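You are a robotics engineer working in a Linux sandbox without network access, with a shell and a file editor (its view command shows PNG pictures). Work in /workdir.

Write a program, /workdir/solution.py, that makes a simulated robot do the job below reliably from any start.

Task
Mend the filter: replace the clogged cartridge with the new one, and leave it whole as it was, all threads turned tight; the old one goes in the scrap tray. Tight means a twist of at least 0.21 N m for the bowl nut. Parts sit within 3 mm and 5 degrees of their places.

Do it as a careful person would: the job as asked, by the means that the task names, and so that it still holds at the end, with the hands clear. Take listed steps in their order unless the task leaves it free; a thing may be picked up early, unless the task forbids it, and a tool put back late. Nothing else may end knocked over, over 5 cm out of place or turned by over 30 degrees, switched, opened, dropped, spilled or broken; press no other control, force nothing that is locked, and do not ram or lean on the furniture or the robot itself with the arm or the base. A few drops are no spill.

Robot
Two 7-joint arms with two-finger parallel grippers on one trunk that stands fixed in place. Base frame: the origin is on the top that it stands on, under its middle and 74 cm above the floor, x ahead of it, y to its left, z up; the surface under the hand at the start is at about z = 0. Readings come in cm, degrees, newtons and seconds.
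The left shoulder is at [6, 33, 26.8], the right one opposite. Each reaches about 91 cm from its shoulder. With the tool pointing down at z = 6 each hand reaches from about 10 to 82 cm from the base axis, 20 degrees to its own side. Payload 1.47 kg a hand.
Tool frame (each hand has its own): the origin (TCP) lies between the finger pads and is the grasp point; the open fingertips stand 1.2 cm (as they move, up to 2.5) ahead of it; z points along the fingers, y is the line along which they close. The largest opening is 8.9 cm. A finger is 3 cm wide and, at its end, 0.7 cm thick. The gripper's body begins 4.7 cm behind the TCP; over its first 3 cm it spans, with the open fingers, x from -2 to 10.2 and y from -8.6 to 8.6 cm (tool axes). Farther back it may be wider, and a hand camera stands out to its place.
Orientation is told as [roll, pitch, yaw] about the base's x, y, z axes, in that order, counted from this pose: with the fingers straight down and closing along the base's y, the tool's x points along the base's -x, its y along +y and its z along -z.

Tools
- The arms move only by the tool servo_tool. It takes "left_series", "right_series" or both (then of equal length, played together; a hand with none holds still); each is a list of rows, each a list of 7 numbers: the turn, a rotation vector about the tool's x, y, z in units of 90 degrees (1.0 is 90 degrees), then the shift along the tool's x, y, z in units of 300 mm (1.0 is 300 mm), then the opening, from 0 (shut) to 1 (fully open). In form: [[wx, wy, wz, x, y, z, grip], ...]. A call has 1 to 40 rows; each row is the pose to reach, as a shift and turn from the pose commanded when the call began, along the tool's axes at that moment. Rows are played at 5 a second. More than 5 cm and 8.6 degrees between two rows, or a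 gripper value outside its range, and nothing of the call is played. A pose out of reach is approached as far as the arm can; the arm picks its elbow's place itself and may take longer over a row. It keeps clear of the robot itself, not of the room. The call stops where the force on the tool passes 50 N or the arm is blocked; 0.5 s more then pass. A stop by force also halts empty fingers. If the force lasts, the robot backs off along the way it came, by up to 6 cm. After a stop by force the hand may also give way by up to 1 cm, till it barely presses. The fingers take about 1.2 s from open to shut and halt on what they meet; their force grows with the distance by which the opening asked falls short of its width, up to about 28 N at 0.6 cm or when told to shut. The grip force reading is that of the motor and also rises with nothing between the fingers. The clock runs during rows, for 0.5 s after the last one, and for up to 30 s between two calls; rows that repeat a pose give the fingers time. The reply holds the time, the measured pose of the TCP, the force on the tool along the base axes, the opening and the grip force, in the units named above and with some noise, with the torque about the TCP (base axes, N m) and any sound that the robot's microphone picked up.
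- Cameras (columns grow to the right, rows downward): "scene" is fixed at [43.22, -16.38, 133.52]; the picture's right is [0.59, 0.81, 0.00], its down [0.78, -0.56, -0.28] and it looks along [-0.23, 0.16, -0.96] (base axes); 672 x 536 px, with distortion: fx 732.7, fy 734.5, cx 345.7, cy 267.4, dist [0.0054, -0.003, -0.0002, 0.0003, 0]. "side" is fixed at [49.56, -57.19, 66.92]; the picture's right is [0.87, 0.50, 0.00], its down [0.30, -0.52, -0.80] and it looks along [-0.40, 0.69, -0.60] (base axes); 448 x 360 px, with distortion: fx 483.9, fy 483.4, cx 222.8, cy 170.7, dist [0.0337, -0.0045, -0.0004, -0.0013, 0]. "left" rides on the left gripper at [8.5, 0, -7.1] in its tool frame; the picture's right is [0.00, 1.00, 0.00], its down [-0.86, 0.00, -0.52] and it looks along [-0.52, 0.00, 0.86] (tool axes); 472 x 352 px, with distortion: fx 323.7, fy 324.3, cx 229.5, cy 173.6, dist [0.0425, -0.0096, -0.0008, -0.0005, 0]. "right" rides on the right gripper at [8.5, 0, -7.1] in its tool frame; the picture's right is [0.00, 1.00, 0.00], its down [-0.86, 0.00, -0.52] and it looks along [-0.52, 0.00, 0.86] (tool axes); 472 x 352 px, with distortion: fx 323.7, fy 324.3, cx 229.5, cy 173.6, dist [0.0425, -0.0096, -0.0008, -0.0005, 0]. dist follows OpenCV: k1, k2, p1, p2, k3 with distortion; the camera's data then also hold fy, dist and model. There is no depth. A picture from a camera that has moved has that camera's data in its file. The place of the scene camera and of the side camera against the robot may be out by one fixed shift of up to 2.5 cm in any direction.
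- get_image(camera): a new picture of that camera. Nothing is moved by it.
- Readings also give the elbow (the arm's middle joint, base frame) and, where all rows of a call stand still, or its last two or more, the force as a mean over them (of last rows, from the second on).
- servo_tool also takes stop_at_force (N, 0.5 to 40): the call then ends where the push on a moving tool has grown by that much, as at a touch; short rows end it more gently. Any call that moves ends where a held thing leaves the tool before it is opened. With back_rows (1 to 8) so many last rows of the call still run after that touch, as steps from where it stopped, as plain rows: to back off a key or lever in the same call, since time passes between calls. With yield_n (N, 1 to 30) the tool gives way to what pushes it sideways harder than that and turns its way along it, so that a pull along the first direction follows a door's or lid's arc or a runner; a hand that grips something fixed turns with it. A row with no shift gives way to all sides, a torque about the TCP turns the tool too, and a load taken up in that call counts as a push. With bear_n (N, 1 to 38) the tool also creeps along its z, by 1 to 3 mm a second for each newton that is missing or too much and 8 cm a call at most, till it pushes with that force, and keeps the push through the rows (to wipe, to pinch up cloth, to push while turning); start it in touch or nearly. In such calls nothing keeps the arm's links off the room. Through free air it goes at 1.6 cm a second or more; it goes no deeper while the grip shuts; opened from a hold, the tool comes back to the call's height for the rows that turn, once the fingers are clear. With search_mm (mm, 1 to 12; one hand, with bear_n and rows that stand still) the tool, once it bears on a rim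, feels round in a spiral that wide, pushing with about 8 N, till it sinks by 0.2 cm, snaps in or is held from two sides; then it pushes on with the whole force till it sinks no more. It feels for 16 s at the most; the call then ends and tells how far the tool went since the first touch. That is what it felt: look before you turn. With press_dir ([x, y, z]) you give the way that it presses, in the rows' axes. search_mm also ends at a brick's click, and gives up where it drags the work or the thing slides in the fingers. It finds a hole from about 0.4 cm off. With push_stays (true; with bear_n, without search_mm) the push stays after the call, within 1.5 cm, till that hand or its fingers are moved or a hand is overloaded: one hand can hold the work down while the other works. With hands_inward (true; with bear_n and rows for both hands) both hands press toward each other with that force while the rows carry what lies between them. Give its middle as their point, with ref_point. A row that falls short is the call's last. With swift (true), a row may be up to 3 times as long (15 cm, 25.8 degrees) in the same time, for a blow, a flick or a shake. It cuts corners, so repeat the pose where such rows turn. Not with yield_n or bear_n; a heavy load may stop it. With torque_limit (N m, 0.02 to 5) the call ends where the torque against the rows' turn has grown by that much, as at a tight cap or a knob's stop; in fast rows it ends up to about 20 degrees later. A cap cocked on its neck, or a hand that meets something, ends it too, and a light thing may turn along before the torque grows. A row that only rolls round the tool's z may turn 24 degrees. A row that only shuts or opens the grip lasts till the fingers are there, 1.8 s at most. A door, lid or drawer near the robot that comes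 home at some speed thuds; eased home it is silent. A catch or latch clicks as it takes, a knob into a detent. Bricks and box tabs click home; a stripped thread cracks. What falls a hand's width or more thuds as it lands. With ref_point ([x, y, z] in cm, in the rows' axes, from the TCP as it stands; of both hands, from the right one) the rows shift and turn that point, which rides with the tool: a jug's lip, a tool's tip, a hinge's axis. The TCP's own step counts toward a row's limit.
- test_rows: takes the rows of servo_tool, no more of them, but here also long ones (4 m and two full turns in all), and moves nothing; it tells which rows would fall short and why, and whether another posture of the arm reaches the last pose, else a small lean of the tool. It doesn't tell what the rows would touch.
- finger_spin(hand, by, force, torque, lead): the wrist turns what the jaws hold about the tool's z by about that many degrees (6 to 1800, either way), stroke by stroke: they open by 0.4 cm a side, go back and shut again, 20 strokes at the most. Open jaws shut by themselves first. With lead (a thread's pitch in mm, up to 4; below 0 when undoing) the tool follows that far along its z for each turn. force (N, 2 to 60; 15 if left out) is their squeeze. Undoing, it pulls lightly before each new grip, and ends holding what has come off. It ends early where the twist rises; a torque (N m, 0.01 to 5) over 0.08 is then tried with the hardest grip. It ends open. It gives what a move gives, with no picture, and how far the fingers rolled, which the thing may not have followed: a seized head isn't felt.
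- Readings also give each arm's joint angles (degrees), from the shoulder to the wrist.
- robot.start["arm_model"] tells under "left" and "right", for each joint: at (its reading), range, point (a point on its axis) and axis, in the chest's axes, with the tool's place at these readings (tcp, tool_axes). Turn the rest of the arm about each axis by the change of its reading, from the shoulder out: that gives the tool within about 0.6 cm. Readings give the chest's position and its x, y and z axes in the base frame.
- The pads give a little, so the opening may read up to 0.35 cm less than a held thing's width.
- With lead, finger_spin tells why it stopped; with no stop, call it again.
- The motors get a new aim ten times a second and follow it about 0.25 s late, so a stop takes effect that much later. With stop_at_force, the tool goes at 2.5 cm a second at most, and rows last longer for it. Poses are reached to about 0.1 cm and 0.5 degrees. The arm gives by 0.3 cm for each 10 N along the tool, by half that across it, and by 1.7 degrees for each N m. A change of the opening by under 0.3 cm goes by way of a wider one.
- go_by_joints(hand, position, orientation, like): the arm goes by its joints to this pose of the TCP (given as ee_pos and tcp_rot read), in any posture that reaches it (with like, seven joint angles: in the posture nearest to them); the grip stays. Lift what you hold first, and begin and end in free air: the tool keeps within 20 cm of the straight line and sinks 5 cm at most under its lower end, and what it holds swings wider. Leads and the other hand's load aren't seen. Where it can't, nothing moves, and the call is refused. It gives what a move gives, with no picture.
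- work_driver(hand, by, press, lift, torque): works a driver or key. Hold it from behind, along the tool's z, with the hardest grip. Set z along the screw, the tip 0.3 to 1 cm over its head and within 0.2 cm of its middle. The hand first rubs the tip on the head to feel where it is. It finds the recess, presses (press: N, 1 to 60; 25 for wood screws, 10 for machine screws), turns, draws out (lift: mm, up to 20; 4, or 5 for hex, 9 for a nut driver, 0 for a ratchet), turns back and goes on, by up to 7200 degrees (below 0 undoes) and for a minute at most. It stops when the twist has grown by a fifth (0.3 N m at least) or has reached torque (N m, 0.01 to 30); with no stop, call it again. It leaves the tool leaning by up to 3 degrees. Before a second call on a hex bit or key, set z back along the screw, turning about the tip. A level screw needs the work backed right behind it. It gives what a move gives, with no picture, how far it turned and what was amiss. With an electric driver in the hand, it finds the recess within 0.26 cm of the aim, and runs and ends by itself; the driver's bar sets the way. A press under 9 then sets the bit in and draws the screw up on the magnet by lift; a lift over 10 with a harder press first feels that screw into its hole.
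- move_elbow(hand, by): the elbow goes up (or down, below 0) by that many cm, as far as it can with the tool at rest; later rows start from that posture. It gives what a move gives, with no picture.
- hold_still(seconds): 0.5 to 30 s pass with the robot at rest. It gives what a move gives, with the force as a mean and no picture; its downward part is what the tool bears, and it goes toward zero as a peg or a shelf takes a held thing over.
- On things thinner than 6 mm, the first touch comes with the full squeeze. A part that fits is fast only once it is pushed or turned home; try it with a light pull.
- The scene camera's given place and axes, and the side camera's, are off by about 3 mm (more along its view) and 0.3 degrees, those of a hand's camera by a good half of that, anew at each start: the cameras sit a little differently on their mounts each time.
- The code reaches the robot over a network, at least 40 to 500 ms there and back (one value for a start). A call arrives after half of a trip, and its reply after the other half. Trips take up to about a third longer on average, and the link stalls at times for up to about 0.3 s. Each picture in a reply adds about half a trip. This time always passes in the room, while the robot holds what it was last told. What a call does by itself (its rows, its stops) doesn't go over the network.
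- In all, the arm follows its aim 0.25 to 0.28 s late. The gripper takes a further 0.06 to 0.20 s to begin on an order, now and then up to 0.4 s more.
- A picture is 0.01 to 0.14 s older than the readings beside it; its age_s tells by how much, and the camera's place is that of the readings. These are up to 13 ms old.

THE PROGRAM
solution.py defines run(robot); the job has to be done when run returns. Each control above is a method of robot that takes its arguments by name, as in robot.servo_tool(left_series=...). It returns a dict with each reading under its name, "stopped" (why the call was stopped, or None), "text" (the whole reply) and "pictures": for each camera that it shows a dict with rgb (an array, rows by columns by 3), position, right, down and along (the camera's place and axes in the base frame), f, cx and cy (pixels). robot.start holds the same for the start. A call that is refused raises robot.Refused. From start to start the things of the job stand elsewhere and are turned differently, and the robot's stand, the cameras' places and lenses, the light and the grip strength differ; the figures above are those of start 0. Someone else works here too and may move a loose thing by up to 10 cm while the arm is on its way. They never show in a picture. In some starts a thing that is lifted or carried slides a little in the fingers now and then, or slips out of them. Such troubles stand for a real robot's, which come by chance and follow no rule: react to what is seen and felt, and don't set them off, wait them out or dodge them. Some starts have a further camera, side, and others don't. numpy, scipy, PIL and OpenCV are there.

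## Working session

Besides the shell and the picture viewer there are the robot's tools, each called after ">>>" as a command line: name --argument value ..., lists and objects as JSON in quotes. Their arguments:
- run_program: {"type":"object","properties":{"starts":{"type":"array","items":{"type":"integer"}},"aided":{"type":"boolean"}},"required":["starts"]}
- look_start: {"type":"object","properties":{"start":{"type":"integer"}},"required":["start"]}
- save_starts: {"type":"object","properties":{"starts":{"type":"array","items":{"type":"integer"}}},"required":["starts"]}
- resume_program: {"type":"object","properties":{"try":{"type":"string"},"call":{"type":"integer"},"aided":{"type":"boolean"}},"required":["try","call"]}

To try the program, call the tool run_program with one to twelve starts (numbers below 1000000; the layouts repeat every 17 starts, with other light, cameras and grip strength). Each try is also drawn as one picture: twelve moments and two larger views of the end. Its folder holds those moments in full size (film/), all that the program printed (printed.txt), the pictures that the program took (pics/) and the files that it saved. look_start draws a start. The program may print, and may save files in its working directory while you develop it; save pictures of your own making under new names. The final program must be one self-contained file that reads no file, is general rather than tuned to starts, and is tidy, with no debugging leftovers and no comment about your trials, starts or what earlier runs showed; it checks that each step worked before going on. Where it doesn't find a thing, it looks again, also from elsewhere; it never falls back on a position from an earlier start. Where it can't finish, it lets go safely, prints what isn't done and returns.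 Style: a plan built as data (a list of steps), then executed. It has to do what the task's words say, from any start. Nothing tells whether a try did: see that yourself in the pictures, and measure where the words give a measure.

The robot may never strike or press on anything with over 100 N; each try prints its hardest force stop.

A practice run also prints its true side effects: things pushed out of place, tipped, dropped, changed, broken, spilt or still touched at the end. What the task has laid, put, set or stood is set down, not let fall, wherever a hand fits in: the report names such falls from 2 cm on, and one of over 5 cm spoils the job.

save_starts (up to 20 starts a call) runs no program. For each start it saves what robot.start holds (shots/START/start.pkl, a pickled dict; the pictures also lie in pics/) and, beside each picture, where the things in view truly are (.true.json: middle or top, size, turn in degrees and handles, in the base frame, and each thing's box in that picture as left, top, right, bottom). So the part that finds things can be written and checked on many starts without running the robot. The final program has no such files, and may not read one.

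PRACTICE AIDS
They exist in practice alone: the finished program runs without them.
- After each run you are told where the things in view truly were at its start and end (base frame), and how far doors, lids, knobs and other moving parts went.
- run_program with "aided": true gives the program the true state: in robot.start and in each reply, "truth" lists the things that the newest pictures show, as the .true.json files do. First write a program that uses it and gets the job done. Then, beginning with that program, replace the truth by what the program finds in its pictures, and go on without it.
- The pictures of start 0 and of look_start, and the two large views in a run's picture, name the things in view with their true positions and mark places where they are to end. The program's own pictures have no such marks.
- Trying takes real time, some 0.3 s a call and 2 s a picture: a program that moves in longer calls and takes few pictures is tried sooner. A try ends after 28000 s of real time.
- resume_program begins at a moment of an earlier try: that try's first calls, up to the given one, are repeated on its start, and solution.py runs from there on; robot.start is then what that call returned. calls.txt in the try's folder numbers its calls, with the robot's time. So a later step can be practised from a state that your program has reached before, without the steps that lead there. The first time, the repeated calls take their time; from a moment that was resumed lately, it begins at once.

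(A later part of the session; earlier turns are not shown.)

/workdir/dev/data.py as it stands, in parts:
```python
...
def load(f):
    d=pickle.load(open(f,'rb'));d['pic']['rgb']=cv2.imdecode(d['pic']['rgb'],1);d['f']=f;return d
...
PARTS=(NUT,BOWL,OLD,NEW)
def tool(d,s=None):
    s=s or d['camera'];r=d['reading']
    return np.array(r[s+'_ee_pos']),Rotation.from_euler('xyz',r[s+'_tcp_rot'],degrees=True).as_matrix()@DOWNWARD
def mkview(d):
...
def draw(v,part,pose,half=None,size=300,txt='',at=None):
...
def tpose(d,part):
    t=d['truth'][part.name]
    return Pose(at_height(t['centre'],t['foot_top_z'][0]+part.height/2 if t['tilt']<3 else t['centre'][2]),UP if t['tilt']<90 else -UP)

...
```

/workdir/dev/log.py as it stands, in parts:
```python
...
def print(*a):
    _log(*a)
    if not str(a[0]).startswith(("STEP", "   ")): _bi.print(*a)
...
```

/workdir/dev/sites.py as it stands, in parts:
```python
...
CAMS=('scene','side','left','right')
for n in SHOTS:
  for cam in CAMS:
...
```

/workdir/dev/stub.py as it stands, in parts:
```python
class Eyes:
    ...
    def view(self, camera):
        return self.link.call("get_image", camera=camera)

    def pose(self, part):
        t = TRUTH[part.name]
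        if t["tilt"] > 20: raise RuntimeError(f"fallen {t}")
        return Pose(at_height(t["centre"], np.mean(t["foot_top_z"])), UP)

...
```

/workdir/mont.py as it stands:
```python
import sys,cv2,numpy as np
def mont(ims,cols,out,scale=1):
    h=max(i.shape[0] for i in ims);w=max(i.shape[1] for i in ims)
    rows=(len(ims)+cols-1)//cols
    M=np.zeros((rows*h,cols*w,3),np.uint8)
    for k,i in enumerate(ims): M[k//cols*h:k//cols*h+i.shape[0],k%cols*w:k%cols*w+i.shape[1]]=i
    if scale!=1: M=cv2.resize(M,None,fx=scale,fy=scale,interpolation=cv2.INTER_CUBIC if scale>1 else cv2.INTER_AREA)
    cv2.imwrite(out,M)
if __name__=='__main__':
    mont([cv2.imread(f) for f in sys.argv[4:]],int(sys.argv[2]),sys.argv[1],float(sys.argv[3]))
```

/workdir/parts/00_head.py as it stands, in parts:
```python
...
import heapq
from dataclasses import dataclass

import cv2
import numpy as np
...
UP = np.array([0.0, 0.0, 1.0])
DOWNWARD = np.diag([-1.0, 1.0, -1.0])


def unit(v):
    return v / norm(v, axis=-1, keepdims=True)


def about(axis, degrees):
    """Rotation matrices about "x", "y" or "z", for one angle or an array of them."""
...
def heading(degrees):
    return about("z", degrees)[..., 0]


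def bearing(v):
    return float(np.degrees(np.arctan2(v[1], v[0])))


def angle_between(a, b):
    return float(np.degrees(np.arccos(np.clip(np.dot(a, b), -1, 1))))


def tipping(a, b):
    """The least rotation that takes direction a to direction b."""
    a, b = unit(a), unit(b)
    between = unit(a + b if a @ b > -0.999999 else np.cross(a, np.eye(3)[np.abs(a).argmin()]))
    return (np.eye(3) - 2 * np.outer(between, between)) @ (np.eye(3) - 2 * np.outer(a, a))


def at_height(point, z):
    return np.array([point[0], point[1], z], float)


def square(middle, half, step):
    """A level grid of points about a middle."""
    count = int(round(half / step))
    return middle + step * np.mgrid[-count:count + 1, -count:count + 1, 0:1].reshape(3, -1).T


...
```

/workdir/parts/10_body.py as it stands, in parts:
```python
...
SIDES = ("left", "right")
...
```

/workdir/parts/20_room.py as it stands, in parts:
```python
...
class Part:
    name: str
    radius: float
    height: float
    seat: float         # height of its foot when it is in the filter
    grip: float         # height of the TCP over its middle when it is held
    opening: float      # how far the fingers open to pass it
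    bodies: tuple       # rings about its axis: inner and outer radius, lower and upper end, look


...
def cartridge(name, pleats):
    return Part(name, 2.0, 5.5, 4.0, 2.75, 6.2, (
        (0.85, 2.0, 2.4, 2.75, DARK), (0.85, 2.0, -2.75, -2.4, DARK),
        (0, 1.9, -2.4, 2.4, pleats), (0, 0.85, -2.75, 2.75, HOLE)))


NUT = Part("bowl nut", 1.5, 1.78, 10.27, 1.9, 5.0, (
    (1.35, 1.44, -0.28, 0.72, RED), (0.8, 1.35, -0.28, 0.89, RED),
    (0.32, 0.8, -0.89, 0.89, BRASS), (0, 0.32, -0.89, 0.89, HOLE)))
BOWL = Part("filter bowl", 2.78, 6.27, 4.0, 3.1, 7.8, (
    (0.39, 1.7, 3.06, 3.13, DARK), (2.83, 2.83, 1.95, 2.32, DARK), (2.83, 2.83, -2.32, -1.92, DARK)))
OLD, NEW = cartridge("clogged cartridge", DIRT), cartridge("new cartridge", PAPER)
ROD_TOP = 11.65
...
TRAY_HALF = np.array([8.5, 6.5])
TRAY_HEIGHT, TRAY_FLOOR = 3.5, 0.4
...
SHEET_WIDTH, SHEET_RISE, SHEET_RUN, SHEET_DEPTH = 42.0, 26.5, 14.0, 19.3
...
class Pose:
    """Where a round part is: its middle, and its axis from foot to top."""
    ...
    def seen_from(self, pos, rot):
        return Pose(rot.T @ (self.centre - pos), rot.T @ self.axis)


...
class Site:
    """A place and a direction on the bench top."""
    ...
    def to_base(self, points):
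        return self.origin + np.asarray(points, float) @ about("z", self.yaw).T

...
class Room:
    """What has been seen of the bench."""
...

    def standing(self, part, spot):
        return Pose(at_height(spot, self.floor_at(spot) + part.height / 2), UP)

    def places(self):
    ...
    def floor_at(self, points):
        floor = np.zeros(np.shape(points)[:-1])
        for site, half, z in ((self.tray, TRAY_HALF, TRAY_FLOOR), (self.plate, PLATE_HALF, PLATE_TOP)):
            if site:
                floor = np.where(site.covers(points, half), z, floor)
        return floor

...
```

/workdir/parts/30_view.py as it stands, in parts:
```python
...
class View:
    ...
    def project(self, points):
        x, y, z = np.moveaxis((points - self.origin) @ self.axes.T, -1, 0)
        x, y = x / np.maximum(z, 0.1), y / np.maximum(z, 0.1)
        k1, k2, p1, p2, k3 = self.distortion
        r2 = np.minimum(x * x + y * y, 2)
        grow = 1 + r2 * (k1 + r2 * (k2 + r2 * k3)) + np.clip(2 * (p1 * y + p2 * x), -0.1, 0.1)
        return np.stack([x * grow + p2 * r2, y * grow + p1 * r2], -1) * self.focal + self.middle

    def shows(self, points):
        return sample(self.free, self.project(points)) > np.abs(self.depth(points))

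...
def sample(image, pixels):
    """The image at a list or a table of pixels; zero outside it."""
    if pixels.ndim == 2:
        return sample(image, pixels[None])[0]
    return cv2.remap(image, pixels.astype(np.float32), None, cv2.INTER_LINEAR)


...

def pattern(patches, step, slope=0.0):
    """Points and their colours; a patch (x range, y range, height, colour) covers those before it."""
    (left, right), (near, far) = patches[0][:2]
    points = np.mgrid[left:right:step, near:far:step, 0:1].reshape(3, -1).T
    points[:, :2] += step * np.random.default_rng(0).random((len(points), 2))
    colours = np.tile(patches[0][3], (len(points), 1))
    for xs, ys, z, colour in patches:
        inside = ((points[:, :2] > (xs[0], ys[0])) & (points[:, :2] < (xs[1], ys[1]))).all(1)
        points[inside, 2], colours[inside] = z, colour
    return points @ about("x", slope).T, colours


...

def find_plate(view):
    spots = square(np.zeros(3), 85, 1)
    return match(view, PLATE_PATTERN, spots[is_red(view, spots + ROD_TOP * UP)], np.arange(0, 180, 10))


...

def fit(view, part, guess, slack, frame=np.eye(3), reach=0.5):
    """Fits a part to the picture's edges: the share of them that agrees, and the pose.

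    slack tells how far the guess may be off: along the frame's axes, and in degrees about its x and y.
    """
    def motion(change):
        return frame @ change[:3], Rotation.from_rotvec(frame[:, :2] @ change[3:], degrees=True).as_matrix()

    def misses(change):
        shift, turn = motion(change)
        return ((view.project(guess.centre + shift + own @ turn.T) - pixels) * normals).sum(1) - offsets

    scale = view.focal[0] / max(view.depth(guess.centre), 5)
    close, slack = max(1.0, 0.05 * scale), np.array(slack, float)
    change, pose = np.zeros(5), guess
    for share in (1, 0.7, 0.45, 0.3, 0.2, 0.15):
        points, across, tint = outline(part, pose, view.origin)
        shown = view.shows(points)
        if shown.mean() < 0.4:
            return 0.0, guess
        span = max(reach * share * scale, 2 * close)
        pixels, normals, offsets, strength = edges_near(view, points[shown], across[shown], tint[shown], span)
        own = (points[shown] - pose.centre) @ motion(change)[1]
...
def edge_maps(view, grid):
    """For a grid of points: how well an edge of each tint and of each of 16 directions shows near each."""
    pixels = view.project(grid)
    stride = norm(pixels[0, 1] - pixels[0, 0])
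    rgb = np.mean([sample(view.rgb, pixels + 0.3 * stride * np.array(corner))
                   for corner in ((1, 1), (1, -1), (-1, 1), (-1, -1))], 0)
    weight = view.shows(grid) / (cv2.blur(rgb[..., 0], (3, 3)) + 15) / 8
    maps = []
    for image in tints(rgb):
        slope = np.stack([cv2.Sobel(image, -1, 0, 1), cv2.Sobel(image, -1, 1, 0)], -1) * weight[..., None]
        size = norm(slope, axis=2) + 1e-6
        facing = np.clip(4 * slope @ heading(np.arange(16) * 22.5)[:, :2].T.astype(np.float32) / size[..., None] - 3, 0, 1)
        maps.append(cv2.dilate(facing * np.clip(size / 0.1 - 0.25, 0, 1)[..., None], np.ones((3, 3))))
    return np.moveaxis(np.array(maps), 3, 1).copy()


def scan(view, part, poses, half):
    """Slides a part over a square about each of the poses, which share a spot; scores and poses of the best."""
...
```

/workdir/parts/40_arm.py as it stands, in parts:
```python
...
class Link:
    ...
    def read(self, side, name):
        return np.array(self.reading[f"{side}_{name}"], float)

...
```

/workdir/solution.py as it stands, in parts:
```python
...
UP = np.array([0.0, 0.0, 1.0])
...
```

View /workdir/v/a.png

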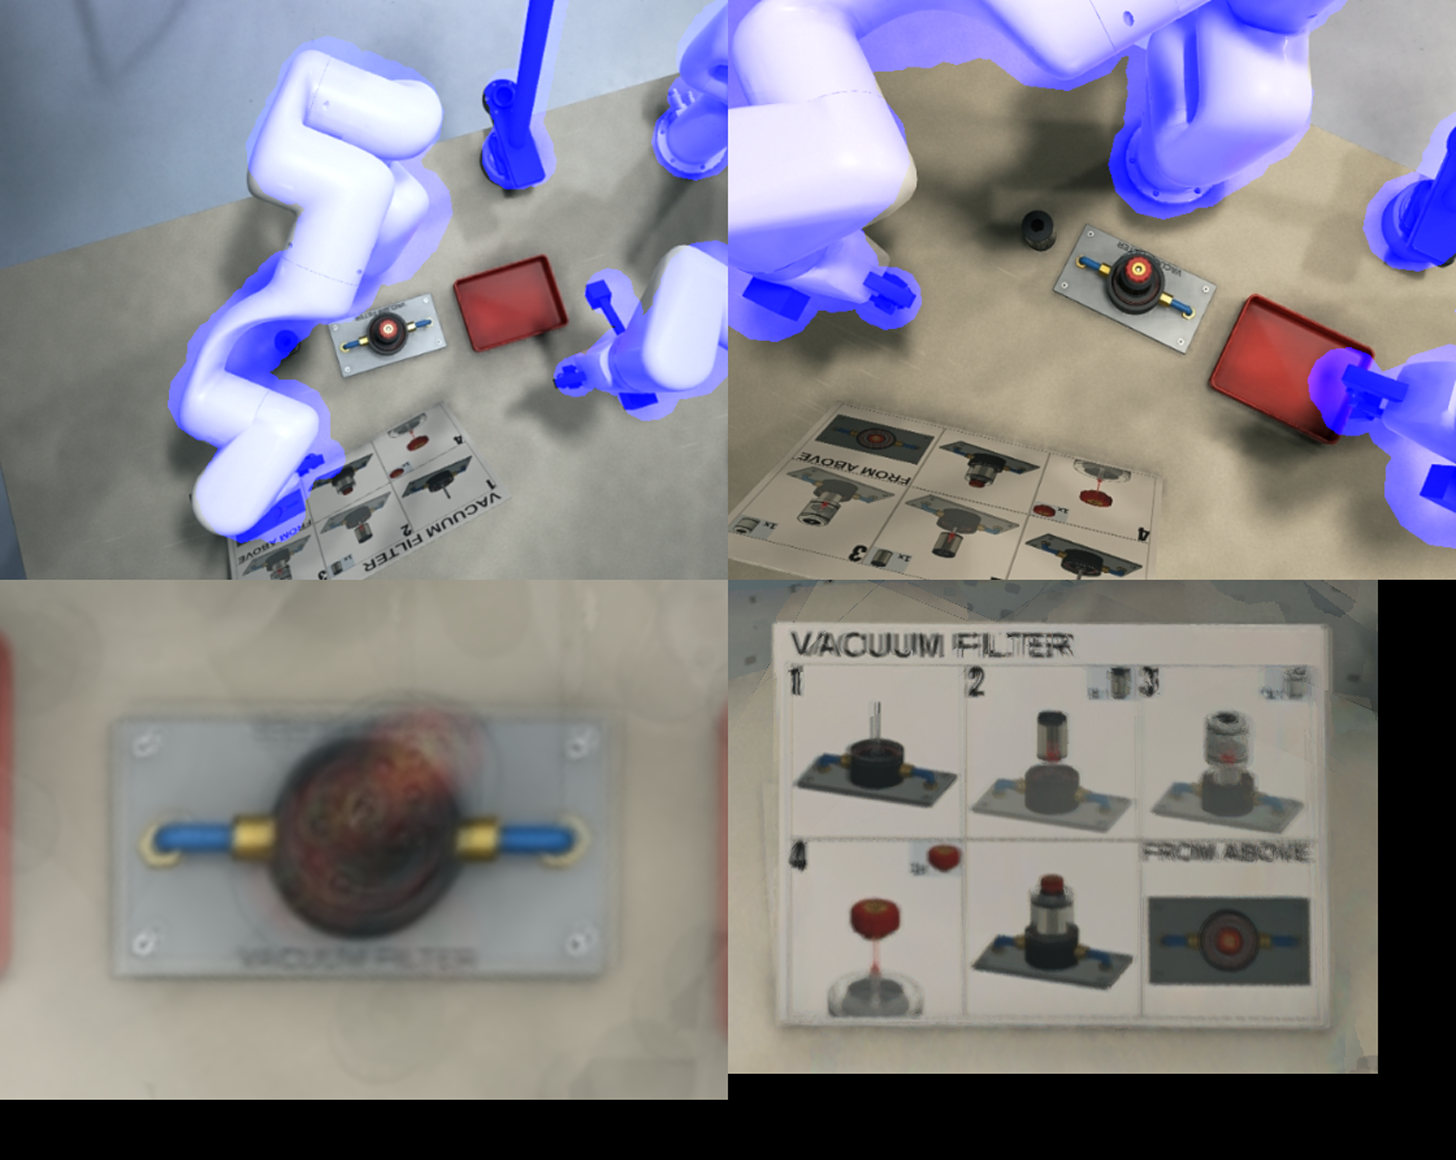

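```bash
cd /workdir && python3 - <<'E'
s=open('parts/30_view.py').read()
a=s.index("def pattern(");b=s.index("def find_plate")
s=s[:a]+'''def pattern(patches, step, weights, slope=0.0):
    """Points, their colours, and the weights of redness, blueness and lightness.

    A patch (x range, y range, height, colour) covers those before it.
    """
    (left, right), (near, far) = patches[0][:2]
    points = np.mgrid[left:right:step, near:far:step, 0:1].reshape(3, -1).T.astype(float)
    points[:, :2] += step * np.random.default_rng(0).random((len(points), 2))
    colours = np.tile(patches[0][3], (len(points), 1))
    for xs, ys, z, colour in patches:
        inside = ((points[:, :2] > (xs[0], ys[0])) & (points[:, :2] < (xs[1], ys[1]))).all(1)
        points[inside, 2], colours[inside] = z, colour
    return points @ about("x", slope).T, colours, weights


BEIGE, STEEL, BLUE, YELLOW = (155, 150, 133), (132, 138, 140), (50, 100, 160), (175, 160, 95)
SCARLET, BLACK, GREY, WHITE = (130, 45, 40), (50, 50, 50), (100, 100, 100), (170, 167, 160)
PLATE_PATTERN = pattern([
    ((-11, 11), (-6.5, 6.5), 0, BEIGE), ((-9.5, 9.5), (-5, 5), 0.4, STEEL), ((-8.2, 8.2), (-0.6, 0.6), 2, BLUE),
    ((-5.2, 5.2), (-0.8, 0.8), 2, YELLOW), ((-3.5, 3.5), (-2.2, 2.2), 3, BLACK),
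    ((-2.2, 2.2), (-3.5, 3.5), 3, BLACK), ((-1.3, 1.3), (-1.3, 1.3), ROD_TOP, SCARLET)], 0.6, (0.3, 0.45, 0.25))
LEAFLET_PATTERN = pattern([
    ((-20.5, 19.5), (0.5, 29), 0, WHITE), ((-20, 1.5), (28, 30), 0, GREY), ((7, 20), (12.3, 13.7), 0, GREY),
    ((-19.5, -7.5), (17, 20), 0, BLACK), ((-15.6, -11.4), (18, 21.8), 0, BLACK),
    ((-6, 6), (15, 18), 0, GREY), ((-1.5, 1.5), (17, 24), 0, GREY),
    ((7.7, 19), (15, 18), 0, GREY), ((11.6, 15.3), (17, 24), 0, GREY),
    ((-15.5, -11.7), (6.4, 9.6), 0, SCARLET), ((-9.7, -7), (11.6, 13.7), 0, SCARLET),
    ((-16.5, -10.5), (0.5, 2.8), 0, GREY), ((-6, 6), (3, 6), 0, BLACK), ((-2, 2), (5, 10), 0, BLACK),
    ((7.3, 19.8), (2.7, 9.6), 0, BLACK), ((12.3, 14.7), (5, 7.4), 0, SCARLET)],
    1.4, (0.4, 0, 0.6), bearing((SHEET_RUN, SHEET_RISE)))


def tray_pattern(eye, step):
    """The tray as it shows against the top, from an eye in its own frame."""
    rims = [eye[:2] + (np.outer([-1, 1], TRAY_HALF) - eye[:2]) * eye[2] / (eye[2] - z)
            for z in np.linspace(0, TRAY_HEIGHT, 5)]
    ground = np.array([np.min(rims, (0, 1)) - 2.5, np.max(rims, (0, 1)) + 2.5])
    return pattern([(*ground.T, 0, BEIGE)] + [(*rim.T, 0, SCARLET) for rim in rims], step, (1, 0, 0))


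def is_red(view, points):
    rgb = sample(view.rgb, view.project(points))
    return (rgb[..., 0] > 1.5 * rgb[..., 1:].max(-1) + 5) & view.shows(points)


def likeness(view, model, origins, yaw):
    """How well a pattern at each of the origins correlates with the picture."""
    def traits(rgb):
        red, green, blue = np.moveaxis(np.log(rgb + 15), -1, 0)
        values = np.stack([np.tanh(3 * (red - green)), np.tanh(3 * (blue - green)), green]) * shown
        return unit(values - shown * values.sum(-1, keepdims=True) / (shown.sum(-1, keepdims=True) + 1e-3) + 1e-6)

    points, colours, weights = model
    points = origins[:, None] + points @ about("z", yaw).T
    shown = view.shows(points)
    agreement = (traits(sample(view.rgb, view.project(points))) * traits(colours[None])).sum(-1)
    return weights @ agreement * np.minimum(shown.mean(1) / 0.6, 1)


def match(view, model, origins, yaws):
    """The best likeness of a pattern about these origins and directions, and its site."""
    def ranked(origins, yaws):
        scores = [likeness(view, model, origins, yaw) for yaw in yaws]
        return sorted(((row.max(), Site(origins[row.argmax()], yaw)) for row, yaw in zip(scores, yaws)), key=first)

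    def refined(score, site):
        for step in (1, 0.5, 0.25, 0.1):
            score, site = ranked(square(site.origin, 2 * step, step), site.yaw + 4 * step * np.arange(-2, 3))[-1]
        return score, site

    return max((refined(*found) for found in ranked(origins, yaws)[-3:]), key=first) if len(origins) else (0, None)


'''+s[b:]
open('parts/30_view.py','w').write(s)
s=open('parts/00_head.py').read()
s=s.replace("from dataclasses import dataclass\n","from dataclasses import dataclass\nfrom operator import itemgetter\n").replace("DOWNWARD = np.diag([-1.0, 1.0, -1.0])\n","DOWNWARD = np.diag([-1.0, 1.0, -1.0])\nfirst = itemgetter(0)\n")
open('parts/00_head.py','w').write(s)
E
sed -i "s/^for n in SHOTS:/for n in SHOTS[int(sys.argv[1])::2]:/" dev/sites.py; export OMP_NUM_THREADS=1 OPENBLAS_NUM_THREADS=1; (python3 dev/sites.py 0 > /tmp/s0 & python3 dev/sites.py 1 > /tmp/s1; wait); cat /tmp/s0 /tmp/s1 | sort
```

```text
leaf left 30[25:53cm,20°] 33 35 38[4:59cm,13°] 38[8:56cm,21°] 56 63 71
leaf left 43 47 51 61 71
leaf right 42 52 59 60 69 72 72 72 73 74 76 76
leaf right 45 52 57 63 71 71 75 76 76 76 76
leaf scene 65 66 66 73 74 74 74 74 74 74 75 75
leaf scene 69 69 70 71 72 73 73 73 74 74 74 74 75 75
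leaf side 33[29:42cm,0°] 41[12:25cm,1°] 67 70 72 73 73 73 74 74 75 75 77 80
leaf side 43 68 71 73 76 76 76 77 77 78 78 78
noleaf left 30 38 38 39
noleaf left 33
noleaf right 30 31 31 33 34
noleaf right 30 31 33 41
noleaf scene 35 35 35 36 36 45
noleaf scene 36 36 38 39 41 51
noleaf side 31 31 33 34 36
noleaf side 33 33 34 36 43 45
noplate left 31 33 37 39 40 40
noplate left 33 39 39 39 40 41
noplate right 30 30 34 37 37
noplate right 34 35 36 36 36 37
noplate scene 30 32 36 36
noplate scene 31 32 33 33 44
noplate side 37 38 39 42 43 44
noplate side 37 38 40 40 44 45
notray left 32 33 34 34 39
notray left 32 36
notray right 30
notray right 30 31 32
notray scene 30 38 44
notray scene 32 33 33 36 36 37
notray side 31 31 31 32 36 39
notray side 32 33 34 35 36 38
plate left 31[1009:14cm,32°] 33[4:28cm,50°] 63 63 64 65
plate left 31[7:29cm,6°] 37[15:15cm,23°] 54 60 62 62 62
plate right 30[4:17cm,40°] 30[21:17cm,43°] 58 61 62 63 64
plate right 39[7:1cm,6°] 53 56 58 58 63 66
plate scene 58 63 63 65 66 66 66 66 66 67 67 67 68 70 70 71[3:2cm,5°] 73 76
plate scene 63 63 64 64 66 66 67 67 68 69 69 69 70 71 71 71 73
plate side 51[26:0cm,15°] 54 54 54 56 57 57 58 58 58 59 59 60 60 60 62 65 65
plate side 54 57 59 60 60 61 61 62[29:2cm,6°] 62 62 62 63 63 63 63 64 65 66
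tray left 32[12:34cm,23°] 34[33:27cm,9°] 34[16:27cm,8°] 76 80 81[8:1cm,6°] 89 92 97 97 98
tray left 32[20:41cm,8°] 69 77 96 97 98 98 98 99
tray right 30[4:31cm,2°] 31[33:36cm,1°] 95 97 97 97 98
tray right 62 96 97 97 97 98 98
tray scene 66[29:5cm,2°] 75[0:1cm,9°] 82 97 97 98 98 98 98 98 98 98 98 98 98 98 98 99
tray scene 91 93 97 98 98 98 98 98 98 98 98 98 98 98 98 98 99 99
tray side 41[8:11cm,9°] 56 70[16:1cm,12°] 79 93 94 95 97 97 97 97 97 98 98 98 98 98 98
tray side 51[1015:3cm,59°] 92 93 94 96 97 97 97 97 97 97 97 97 98 98 98 98 98
```

```bash
cd /workdir && python3 - <<'E'
s=open('parts/30_view.py').read()
a=s.index("def fit(");b=s.index("    def misses(change):")
s=s[:a]+'''def fit(view, part, guess, slack, reach=0.5):
    """Fits a part to the picture's edges: the share of them that agrees, and the pose.

    slack tells how far the guess may be off: sideways, in height, and in degrees of its axis.
    """
    def motion(change):
        return change[:3], Rotation.from_rotvec(hinges @ change[3:], degrees=True).as_matrix()

'''+s[b:]
s=s.replace("    close, slack = max(1.0, 0.05 * scale), np.array(slack, float)\n","    close, slack = max(1.0, 0.05 * scale), np.repeat(slack, (2, 1, 2))\n    hinges = tipping(UP, guess.axis)[:, :2]\n")
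s=s.replace("""        facing = np.clip(4 * slope @ heading(np.arange(16) * 22.5)[:, :2].T.astype(np.float32) / size[..., None] - 3, 0, 1)
""","""        facing = np.clip(4 * slope @ directions / size[..., None] - 3, 0, 1)
""").replace("    maps = []\n    for image","    directions, maps = heading(np.arange(16) * 22.5)[:, :2].T.astype(np.float32), []\n    for image")
open('parts/30_view.py','w').write(s)
s=open('parts/20_room.py').read()
s=s.replace("""    bodies: tuple       # rings""","""    ends: tuple         # the signs of its axis that can be told apart
    bodies: tuple       # rings""")
s=s.replace("2.75, 6.2, (","2.75, 6.2, (1,), (").replace("1.9, 5.0, (","1.9, 5.0, (1, -1), (").replace("3.1, 7.8, (","3.1, 7.8, (1, -1), (")
s=s.replace("""    def standing(self, part, spot):
        return Pose(at_height(spot, self.floor_at(spot) + part.height / 2), UP)
""","""    def standing(self, part, spot, end=1):
        return Pose(at_height(spot, self.floor_at(spot) + part.height / 2), end * UP)

    def lying(self, part, spot, yaw):
        return Pose(at_height(spot, self.floor_at(spot) + part.radius), heading(yaw))
""")
open('parts/20_room.py','w').write(s)
E
cat > /tmp/a.py <<'E'
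exec(open('dev/data.py').read())
import collections
def room_of(d,skip=None):
    th=d['truth'];room=Room();room.fitted=set()
    T=th['scrap'];room.tray=Site(at_height(T['top'],0),T['yaw']);room.plate=Site(room.tray.to_base([22,-1,0]),T['yaw'])
    return room
def classes(v,room,part,spot,half):
    out=[]
    found=scan(v,part,[room.standing(part,spot,e) for e in part.ends]+[room.lying(part,spot,a) for a in range(0,180*len(part.ends),10)],half)
    n=len(part.ends)
    for s,p in found[:n]+sorted(found[n:],key=first)[-2:]:
        out.append((*fit(v,part,p,(.5,.15,4)),s))
    return out
def kind(p): return 'up' if p.axis[2]>.7 else 'inv' if p.axis[2]<-.7 else 'lie'
R=collections.defaultdict(list);bad=[];seen=set();t0=time.time();N=0
for f in sorted(glob.glob(f'runs/{sys.argv[1]}_*/v*.pkl')):
    d=load(f)
    if 'scrap' not in d['truth'] or 'measure_filter' in d['who'] or 'in_hand' in d['who']: continue
    v=mkview(d);room=room_of(d)
    for part in PARTS:
        t=d['truth'].get(part.name)
        if not t or not -1<t['foot_top_z'][0]<.6: continue
        c=np.array(t['centre'],float)
        if not v.shows(square(c,3 if d['camera'] not in SIDES else 1.5,1.5)).all(): continue
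        key=(f[:16],part.name,tuple(c),tuple(v.origin.round()))
        if key in seen: continue
        seen.add(key);N+=1
        k='up' if t['tilt']<30 else 'lie' if t['tilt']<150 else 'inv' if len(part.ends)>1 else 'up'
        dist=norm(c-v.origin)
        o=classes(v,room,part,c+[.5,-.4,0],max(1.7,dist/18))
        good=max([x for x in o if kind(x[1])==k],key=first,default=(0,None,0));oth=max([x for x in o if kind(x[1])!=k],key=first,default=(0,None,0))
        R[part.name[:9],k,d['camera'] if d['camera'] not in SIDES else 'near' if dist<30 else 'far'].append((good[0],oth[0],good[2]))
        if good[0]<max(.45,oth[0]): bad.append(draw(v,part,good[1],size=200,at=c,half=6,txt=f'{f[9:-4]}\n{part.name[:9]} {k} {good[0]:.2f}/{oth[0]:.2f}'))
for k,r in sorted(R.items()):
    r=np.array(r);print(*k,len(r),'q',np.percentile(r[:,0],[0,10,50]),'other',np.percentile(r[:,1],[50,100]),'scan',np.percentile(r[:,2],[0,10,50]),'wrong',(r[:,1]>r[:,0]).sum())
print(len(bad),(time.time()-t0)/N);mont(bad[:40],8,f'v/b{sys.argv[1]}.png')
E
export OMP_NUM_THREADS=1 OPENBLAS_NUM_THREADS=1; (python3 /tmp/a.py 019 > /tmp/s0 & python3 /tmp/a.py 020 > /tmp/s1; wait); cat /tmp/s0 /tmp/s1
```

```text
bowl nut up far 6 q [0.83 0.87 0.92] other [0.64 0.67] scan [0.97 0.97 0.98] wrong 0
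bowl nut up near 38 q [0.74 0.81 0.89] other [0.54 0.7 ] scan [0.85 0.95 0.98] wrong 0
bowl nut up scene 8 q [0.82 0.84 0.94] other [0.87 0.94] scan [0.58 0.73 0.84] wrong 0
bowl nut up side 7 q [0.63 0.66 0.71] other [0.66 0.79] scan [0.19 0.35 0.67] wrong 1
clogged c up far 1 q [0.58 0.58 0.58] other [0.22 0.22] scan [0.62 0.62 0.62] wrong 0
clogged c up near 8 q [0.53 0.63 0.75] other [0.24 0.29] scan [0.82 0.82 0.85] wrong 0
clogged c up scene 7 q [0.65 0.7  0.74] other [0.26 0.4 ] scan [0.73 0.74 0.76] wrong 0
clogged c up side 4 q [0.74 0.75 0.79] other [0.46 0.51] scan [0.71 0.72 0.75] wrong 0
filter bo up far 6 q [0.82 0.87 0.93] other [0.66 0.74] scan [0.6  0.61 0.8 ] wrong 0
filter bo up near 27 q [0.79 0.87 0.91] other [0.56 0.67] scan [0.72 0.72 0.78] wrong 0
filter bo up scene 7 q [0.43 0.49 0.61] other [0.37 0.6 ] scan [0.5  0.56 0.66] wrong 1
filter bo up side 5 q [0.58 0.59 0.8 ] other [0.6  0.77] scan [0.56 0.57 0.75] wrong 0
new cartr up far 3 q [0.73 0.76 0.87] other [0.33 0.34] scan [0.89 0.89 0.91] wrong 0
new cartr up near 32 q [0.49 0.72 0.87] other [0.28 0.43] scan [0.66 0.8  0.88] wrong 0
new cartr up scene 10 q [0.62 0.69 0.8 ] other [0.43 0.73] scan [0.7  0.74 0.85] wrong 0
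new cartr up side 11 q [0.6  0.69 0.79] other [0.44 0.59] scan [0.7  0.74 0.81] wrong 0
3 0.1569812986585829
bowl nut inv far 32 q [0.52 0.55 0.79] other [0.71 0.94] scan [0.71 0.78 0.91] wrong 7
bowl nut inv near 24 q [0.67 0.74 0.81] other [0.62 0.81] scan [0.83 0.92 0.96] wrong 0
bowl nut inv scene 5 q [0.9  0.92 0.97] other [0.99 1.  ] scan [0.8  0.8  0.86] wrong 5
bowl nut inv side 5 q [0.64 0.65 0.69] other [0.81 0.89] scan [0.26 0.34 0.67] wrong 4
bowl nut up far 32 q [0.78 0.8  0.89] other [0.67 0.93] scan [0.87 0.94 0.98] wrong 0
bowl nut up near 49 q [0.52 0.78 0.89] other [0.58 0.85] scan [0.79 0.94 0.98] wrong 0
bowl nut up scene 10 q [0.92 0.93 0.97] other [0.93 0.99] scan [0.89 0.9  0.92] wrong 0
bowl nut up side 9 q [0.71 0.73 0.79] other [0.67 0.73] scan [0.33 0.44 0.78] wrong 0
clogged c lie far 8 q [0.58 0.62 0.7 ] other [0.26 0.33] scan [0.59 0.7  0.78] wrong 0
clogged c lie near 19 q [0.56 0.59 0.71] other [0.2  0.25] scan [0.71 0.74 0.87] wrong 0
clogged c lie scene 4 q [0.69 0.71 0.75] other [0.29 0.37] scan [0.59 0.64 0.76] wrong 0
clogged c lie side 2 q [0.74 0.75 0.76] other [0.37 0.42] scan [0.69 0.7  0.71] wrong 0
clogged c up far 14 q [0.58 0.6  0.69] other [0.27 0.42] scan [0.65 0.67 0.7 ] wrong 0
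clogged c up near 61 q [0.5  0.69 0.77] other [0.23 0.32] scan [0.65 0.77 0.85] wrong 0
clogged c up scene 10 q [0.7  0.74 0.77] other [0.28 0.38] scan [0.69 0.71 0.75] wrong 0
clogged c up side 9 q [0.69 0.71 0.77] other [0.49 0.55] scan [0.52 0.64 0.74] wrong 0
filter bo inv far 3 q [0.81 0.81 0.82] other [0.63 0.65] scan [0.69 0.72 0.84] wrong 0
filter bo inv scene 1 q [0.72 0.72 0.72] other [0.42 0.42] scan [0.79 0.79 0.79] wrong 0
filter bo inv side 1 q [0.84 0.84 0.84] other [0.68 0.68] scan [0.86 0.86 0.86] wrong 0
filter bo lie far 11 q [0.85 0.86 0.88] other [0.2  0.41] scan [0.64 0.71 0.85] wrong 0
filter bo lie near 18 q [0.8  0.82 0.89] other [0.16 0.25] scan [0.66 0.79 0.83] wrong 0
filter bo lie scene 3 q [0.82 0.84 0.89] other [0.26 0.26] scan [0.83 0.83 0.84] wrong 0
filter bo lie side 3 q [0.79 0.79 0.83] other [0.25 0.45] scan [0.74 0.76 0.84] wrong 0
filter bo up far 10 q [0.7  0.71 0.85] other [0.59 0.66] scan [0.64 0.69 0.83] wrong 0
filter bo up near 31 q [0.79 0.8  0.91] other [0.56 0.68] scan [0.7  0.72 0.78] wrong 0
filter bo up scene 7 q [0.44 0.45 0.67] other [0.41 0.53] scan [0.5  0.5  0.71] wrong 1
filter bo up side 6 q [0.62 0.65 0.77] other [0.61 0.75] scan [0.65 0.67 0.81] wrong 0
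new cartr lie far 21 q [0.64 0.69 0.83] other [0.23 0.36] scan [0.67 0.81 0.9 ] wrong 0
new cartr lie near 38 q [0.53 0.66 0.79] other [0.2  0.31] scan [0.75 0.81 0.88] wrong 0
new cartr lie scene 8 q [0.81 0.82 0.85] other [0.3 0.4] scan [0.85 0.87 0.91] wrong 0
new cartr lie side 5 q [0.67 0.69 0.73] other [0.3  0.42] scan [0.85 0.85 0.88] wrong 0
new cartr up far 21 q [0.55 0.71 0.86] other [0.37 0.52] scan [0.39 0.77 0.91] wrong 0
new cartr up near 38 q [0.51 0.7  0.86] other [0.27 0.51] scan [0.46 0.79 0.87] wrong 0
new cartr up scene 9 q [0.66 0.68 0.78] other [0.38 0.71] scan [0.75 0.77 0.87] wrong 1
new cartr up side 8 q [0.68 0.73 0.79] other [0.4  0.52] scan [0.73 0.76 0.83] wrong 0
19 0.13424248249731333
```

```bash
cd /workdir && cat > /tmp/b.py <<'E'
exec(open('dev/data.py').read())
ims=[]
for f in sorted(glob.glob(f'runs/020_*/v*t.pkl')):
    d=pickle.load(open(f,'rb'));t=d['truth'].get('bowl nut')
    if not t or t['tilt']<150: continue
    d=load(f);v=mkview(d);c=np.array(t['centre'],float)
    if norm(c-v.origin)>28 or not v.shows(square(c,1.5,1.5)).all(): continue
    z=t['foot_top_z'][0]+.89
    r=[fit(v,NUT,p,(.5,.15,4)) for s,p in scan(v,NUT,[Pose(at_height(c,z),e*UP) for e in(-1,1)],1.7)]
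    print(f[9:],round(norm(c-v.origin)),round(angle_between(unit(v.origin-c),UP)),np.round([r[0][0],r[1][0]],2),r[0][1].centre-at_height(c,z),r[0][1].axis,r[1][1].axis)
    ims.append(draw(v,NUT,r[0][1],size=300,txt=f'{r[0][0]:.2f} {r[1][0]:.2f}'))
mont(ims[::2][:10],5,'v/a.png')
E
python3 /tmp/b.py
```

```text
start22/v0275_left.pkl 24 60 [0.81 0.46] [-0.03  0.08  0.02] [ 0.01 -0.02 -1.  ] [-0.01  0.    1.  ]
start22/v0292_right.pkl 27 19 [0.8  0.76] [-0.1  -0.07 -0.03] [ 0.01 -0.01 -1.  ] [-0.01  0.    1.  ]
start22/v0296_right.pkl 27 19 [0.87 0.73] [-0.11  0.13 -0.01] [-0.   -0.01 -1.  ] [-0.01  0.02  1.  ]
start22/v0300_right.pkl 21 24 [0.77 0.56] [-0.06 -0.05 -0.03] [ 0.01 -0.01 -1.  ] [-0.01 -0.    1.  ]
start22/v0304_right.pkl 21 24 [0.88 0.59] [-0.07  0.14 -0.02] [-0.   -0.01 -1.  ] [-0.01 -0.02  1.  ]
start22/v0383_left.pkl 26 62 [0.83 0.48] [ 0.    0.16 -0.02] [ 0.02 -0.02 -1.  ] [-0.01  0.02  1.  ]
start22/v0417_left.pkl 27 45 [0.82 0.59] [ 0.08  0.13 -0.04] [ 0. -0. -1.] [0.01 0.02 1.  ]
start24/v0346_left.pkl 27 19 [0.81 0.71] [ 0.1  -0.01 -0.01] [-0.    0.02 -1.  ] [ 0.   -0.01  1.  ]
start24/v0352_right.pkl 27 19 [0.83 0.75] [-0.06 -0.02 -0.04] [-0.01 -0.02 -1.  ] [0.03 0.03 1.  ]
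start24/v0358_left.pkl 21 24 [0.82 0.58] [ 0.1  -0.01  0.01] [-0.    0.01 -1.  ] [ 0.01 -0.    1.  ]
start24/v0365_right.pkl 21 24 [0.76 0.63] [-0.01 -0.01 -0.05] [-0.01 -0.03 -1.  ] [0.01 0.03 1.  ]
start27/v0302_left.pkl 27 19 [0.8  0.69] [ 0.04  0.1  -0.01] [ 0.01  0.01 -1.  ] [ 0.   -0.02  1.  ]
start27/v0305_left.pkl 27 19 [0.84 0.77] [-0.09  0.09 -0.02] [-0.02  0.   -1.  ] [ 0.03 -0.01  1.  ]
start27/v0309_left.pkl 21 24 [0.87 0.58] [-0.01  0.1  -0.  ] [-0.01  0.02 -1.  ] [-0.   -0.01  1.  ]
start27/v0316_right.pkl 21 24 [0.8  0.57] [-0.15  0.05 -0.06] [ 0.   -0.01 -1.  ] [-0. -0.  1.]
start30/v0269_left.pkl 22 9 [0.85 0.79] [ 0.31 -0.   -0.05] [-0.01 -0.02 -1.  ] [0.01 0.01 1.  ]
start30/v0303_left.pkl 27 19 [0.73 0.71] [ 0.09 -0.1  -0.03] [ 0.    0.02 -1.  ] [-0.01 -0.03  1.  ]
start30/v0307_left.pkl 27 19 [0.77 0.72] [ 0.11  0.08 -0.03] [-0.01 -0.01 -1.  ] [0.02 0.01 1.  ]
start30/v0310_left.pkl 21 24 [0.69 0.57] [ 0.06 -0.15 -0.06] [ 0.  0. -1.] [-0.01 -0.02  1.  ]
start30/v0313_left.pkl 21 24 [0.65 0.58] [ 0.17  0.1  -0.04] [ 0.  0. -1.] [0.03 0.01 1.  ]
start35/v0314_left.pkl 27 19 [0.73 0.68] [ 0.04 -0.2  -0.01] [ 0.    0.01 -1.  ] [ 0.   -0.01  1.  ]
start35/v0317_left.pkl 27 19 [0.87 0.81] [ 0.11 -0.04 -0.03] [-0.03 -0.   -1.  ] [ 0.02 -0.01  1.  ]
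start35/v0320_left.pkl 21 24 [0.8  0.61] [ 0.08 -0.2  -0.03] [-0.    0.02 -1.  ] [-0.   -0.02  1.  ]
start35/v0323_left.pkl 21 24 [0.77 0.58] [ 0.1  -0.05 -0.03] [-0.02  0.   -1.  ] [-0. -0.  1.]
```

View /workdir/v/a.png

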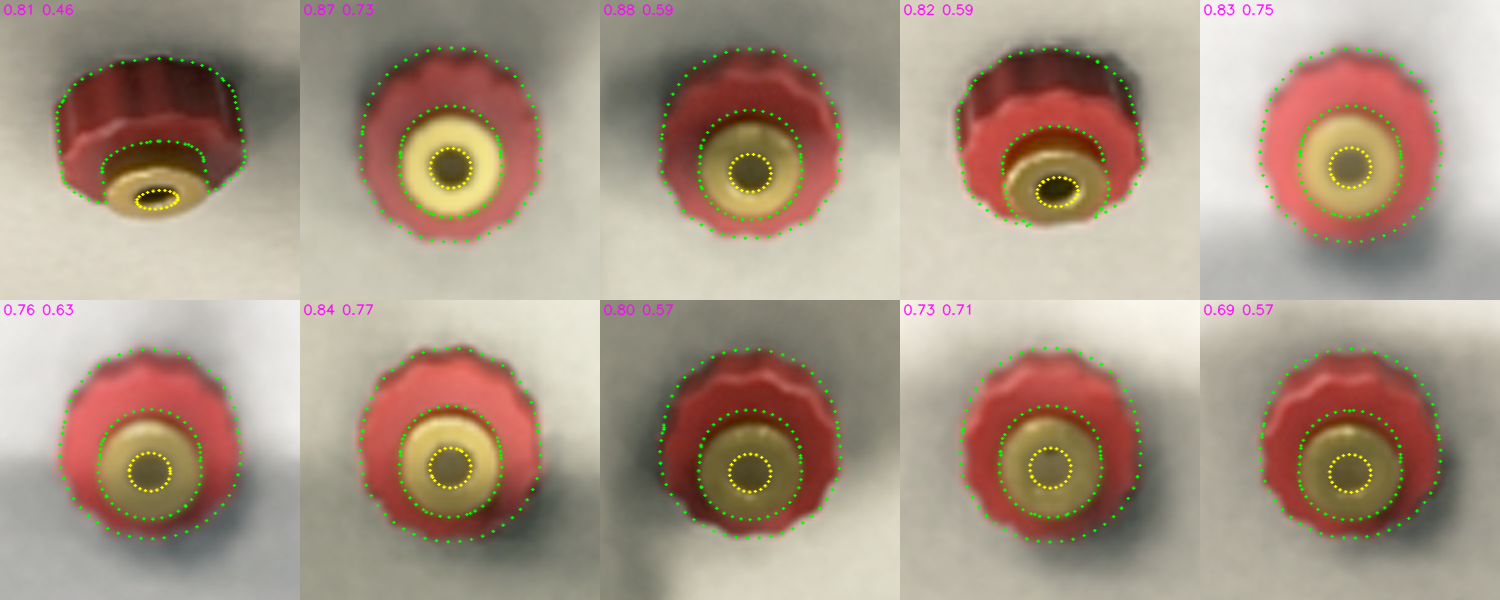

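```bash
cd /workdir && cat > /tmp/b.py <<'E'
exec(open('dev/data.py').read())
import collections
R=collections.defaultdict(list)
def tone(view,part,pose):
    rot=tipping(UP,pose.axis);eye=rot.T@(view.origin-pose.centre)
    pts=(1.9*heading(bearing(eye)+np.arange(-40,41,5))[:,None]+np.outer(np.linspace(-1.5,1.5,7),UP)).reshape(-1,3)
    r,g,b=np.median(sample(view.rgb,view.project(pose.centre+pts@rot.T)),0)
    R0,G0,B0=np.median(view.rgb[::8,::8].reshape(-1,3),0)
    return np.log(r/g),np.log(r/b),np.log(g/b)
for f in sorted(glob.glob(f'runs/{sys.argv[1]}_*/v*t.pkl')):
    d=load(f)
    if 'measure_filter' in d['who']: continue
    v=mkview(d);p,Rt=tool(d);T=d['truth'].get('scrap')
    if not T: continue
    rod=Site(at_height(T['top'],0),T['yaw']).to_base([22,-1,0])
    for part in PARTS:
        t=d['truth'].get(part.name)
        if not t: continue
        c=np.array(t['centre'],float)
        if 'in_hand' in d['who']:
            if abs(d['reading'][d['camera']+'_grip_width']-2*part.radius)<.3 and norm(c-p)<3.5:
                tp=tpose(d,part);g=Pose(p-part.grip*UP+[.2,-.2,.2],UP);q,e=fit(v,part,g,(.5,.5,8),.9)
                h=e.seen_from(p,Rt);R['hand',part.name[:6],'low' if p[2]<11 and norm((p-rod)[:2])<1 else 'rod' if norm((p-rod)[:2])<1 else 'free'].append((q,*(h.centre-tp.seen_from(p,Rt).centre),*np.degrees(h.axis[:2])))
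            continue
        if norm((p-rod)[:2])<1 and part!=NEW:
            q=max(fit(v,part,Pose(at_height(rod,part.seat+part.height/2+dz),UP),(.3,.3,1))[0] for dz in(0,.6,1.3))
            on=lambda P:norm((d['truth'][P.name]['centre']-rod)[:2])<1
            R['rod',part.name[:6],'top='+next(P.name[:6] for P in PARTS if on(P))].append((q,))
        if part in(OLD,NEW) and -1<t['foot_top_z'][0]<.6 and norm(c-v.origin)<30 and v.shows(square(c,1.5,1.5)).all():
            s,g=max(scan(v,part,[Pose(c,UP)] if t['tilt']<20 or t['tilt']>160 else [Pose(c,heading(a)) for a in range(0,180,10)],1),key=first)
            R['tone',part.name[:6]].append(tone(v,part,g))
for k,r in sorted(R.items()):
    r=np.array(r);print(*k,len(r),'min',r.min(0),'med',np.median(r,0),'max',r.max(0))
E
export OMP_NUM_THREADS=1 OPENBLAS_NUM_THREADS=1; (python3 /tmp/b.py 019 > /tmp/s0 & python3 /tmp/b.py 020 > /tmp/s1; wait); cat /tmp/s0 /tmp/s1
```

```text
hand bowl n free 16 min [ 0.48 -0.43 -0.22 -0.28 -2.12 -1.55] med [ 0.71 -0.02 -0.09  0.01 -0.87  0.28] max [0.9  0.11 0.26 0.35 1.32 1.63]
hand bowl n rod 28 min [ 0.34 -0.37 -0.23 -0.31 -1.87 -1.28] med [ 0.59  0.05 -0.13 -0.03 -0.9   0.47] max [0.89 0.17 0.28 0.24 2.3  2.44]
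hand clogge free 9 min [ 0.74 -0.28 -0.17 -0.33 -0.07 -0.02] med [ 0.77 -0.   -0.13  0.06  0.36  0.16] max [0.85 0.16 0.17 0.41 0.77 0.35]
hand clogge rod 9 min [ 0.72 -0.27 -0.23 -0.32 -0.05 -0.04] med [ 0.77 -0.03 -0.1   0.03  0.3   0.19] max [0.8  0.23 0.16 0.44 0.72 0.42]
hand filter free 16 min [ 0.82 -0.34 -0.2  -0.29 -0.21 -0.18] med [ 0.97 -0.08 -0.1  -0.01  0.16  0.1 ] max [0.99 0.22 0.22 0.43 0.59 0.2 ]
hand filter low 7 min [ 0.57 -0.27 -0.21 -0.3  -0.42 -0.1 ] med [ 0.63 -0.03 -0.1  -0.08  0.16  0.04] max [0.65 0.19 0.24 0.38 0.46 0.15]
hand filter rod 23 min [ 0.85 -0.33 -0.21 -0.33 -0.23 -0.19] med [ 0.95 -0.07 -0.12 -0.05  0.18  0.06] max [0.98 0.21 0.21 0.45 0.65 0.21]
hand new ca free 10 min [ 0.81 -0.22 -0.21 -0.3   0.04 -0.1 ] med [ 0.87 -0.03 -0.08 -0.01  0.3   0.13] max [0.9  0.16 0.2  0.34 0.49 0.27]
hand new ca low 7 min [ 0.53 -0.04 -0.22 -0.31 -2.92 -0.22] med [ 0.63  0.11 -0.11 -0.08  0.3  -0.01] max [0.67 0.33 0.18 0.17 0.41 0.07]
hand new ca rod 14 min [ 0.7  -0.22 -0.22 -0.31  0.07 -0.11] med [ 0.78 -0.1  -0.12 -0.04  0.38  0.01] max [0.86 0.17 0.27 0.42 0.63 0.27]
rod bowl n top=bowl n 4 min [0.84] med [0.92] max [0.92]
rod bowl n top=clogge 9 min [0.07] med [0.08] max [0.1]
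rod bowl n top=filter 16 min [0.06] med [0.08] max [0.13]
rod bowl n top=new ca 7 min [0.06] med [0.08] max [0.12]
rod clogge top=bowl n 4 min [0.17] med [0.22] max [0.25]
rod clogge top=clogge 9 min [0.45] med [0.56] max [0.63]
rod clogge top=filter 16 min [0.17] med [0.28] max [0.45]
rod clogge top=new ca 7 min [0.35] med [0.43] max [0.49]
rod filter top=bowl n 4 min [0.42] med [0.44] max [0.49]
rod filter top=clogge 9 min [0.13] med [0.2] max [0.25]
rod filter top=filter 16 min [0.5] med [0.56] max [0.61]
rod filter top=new ca 7 min [0.12] med [0.2] max [0.26]
tone clogge 8 min [0.28 0.45 0.17] med [0.69 1.13 0.41] max [1.12 1.63 0.58]
tone new ca 34 min [-0.21 -0.14 -0.02] med [-0.04  0.02  0.08] max [0.01 0.14 0.14]
hand bowl n free 15 min [ 0.49 -0.24 -0.16 -0.1  -1.37 -2.5 ] med [ 0.69 -0.07 -0.04  0.04 -0.58 -0.06] max [0.9  0.17 0.05 0.29 1.54 1.29]
hand bowl n rod 8 min [ 0.43 -0.14 -0.15 -0.15 -1.84 -2.05] med [ 0.74 -0.08 -0.05  0.   -0.77  0.  ] max [0.88 0.06 0.08 0.25 1.75 2.31]
hand clogge free 22 min [ 0.73 -0.18 -0.14 -0.24 -0.01 -0.24] med [ 0.79  0.   -0.03 -0.04  0.32  0.04] max [0.87 0.13 0.07 0.48 0.73 0.27]
hand clogge rod 7 min [ 0.73 -0.18 -0.1  -0.07  0.09 -0.27] med [ 0.78 -0.05 -0.03  0.02  0.24 -0.  ] max [0.83 0.05 0.04 0.41 0.36 0.42]
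hand filter free 14 min [ 0.83 -0.19 -0.12 -0.12 -0.15 -0.25] med [ 0.96 -0.11 -0.05 -0.04  0.01  0.02] max [ 0.99 -0.01  0.06  0.45  0.27  0.25]
hand filter rod 8 min [ 0.88 -0.19 -0.15 -0.1  -0.15 -0.17] med [ 0.95 -0.12 -0.07 -0.02  0.01  0.07] max [ 0.98 -0.02  0.09  0.43  0.15  0.3 ]
hand new ca free 7 min [ 0.64 -0.14 -0.15 -0.08  0.03 -0.12] med [ 0.87 -0.04 -0.02  0.03  0.35 -0.01] max [0.89 0.14 0.06 0.23 1.31 0.11]
rod bowl n top=clogge 7 min [0.08] med [0.09] max [0.11]
rod bowl n top=filter 8 min [0.06] med [0.09] max [0.13]
rod clogge top=clogge 7 min [0.48] med [0.57] max [0.66]
rod clogge top=filter 8 min [0.28] med [0.37] max [0.47]
rod filter top=clogge 7 min [0.14] med [0.21] max [0.27]
rod filter top=filter 8 min [0.48] med [0.52] max [0.58]
tone clogge 82 min [-0.16 -0.25 -0.09] med [0.24 0.64 0.39] max [1.2  1.77 0.78]
tone new ca 78 min [-0.15 -0.07 -0.04] med [-0.01  0.07  0.1 ] max [0.04 0.21 0.2 ]
```

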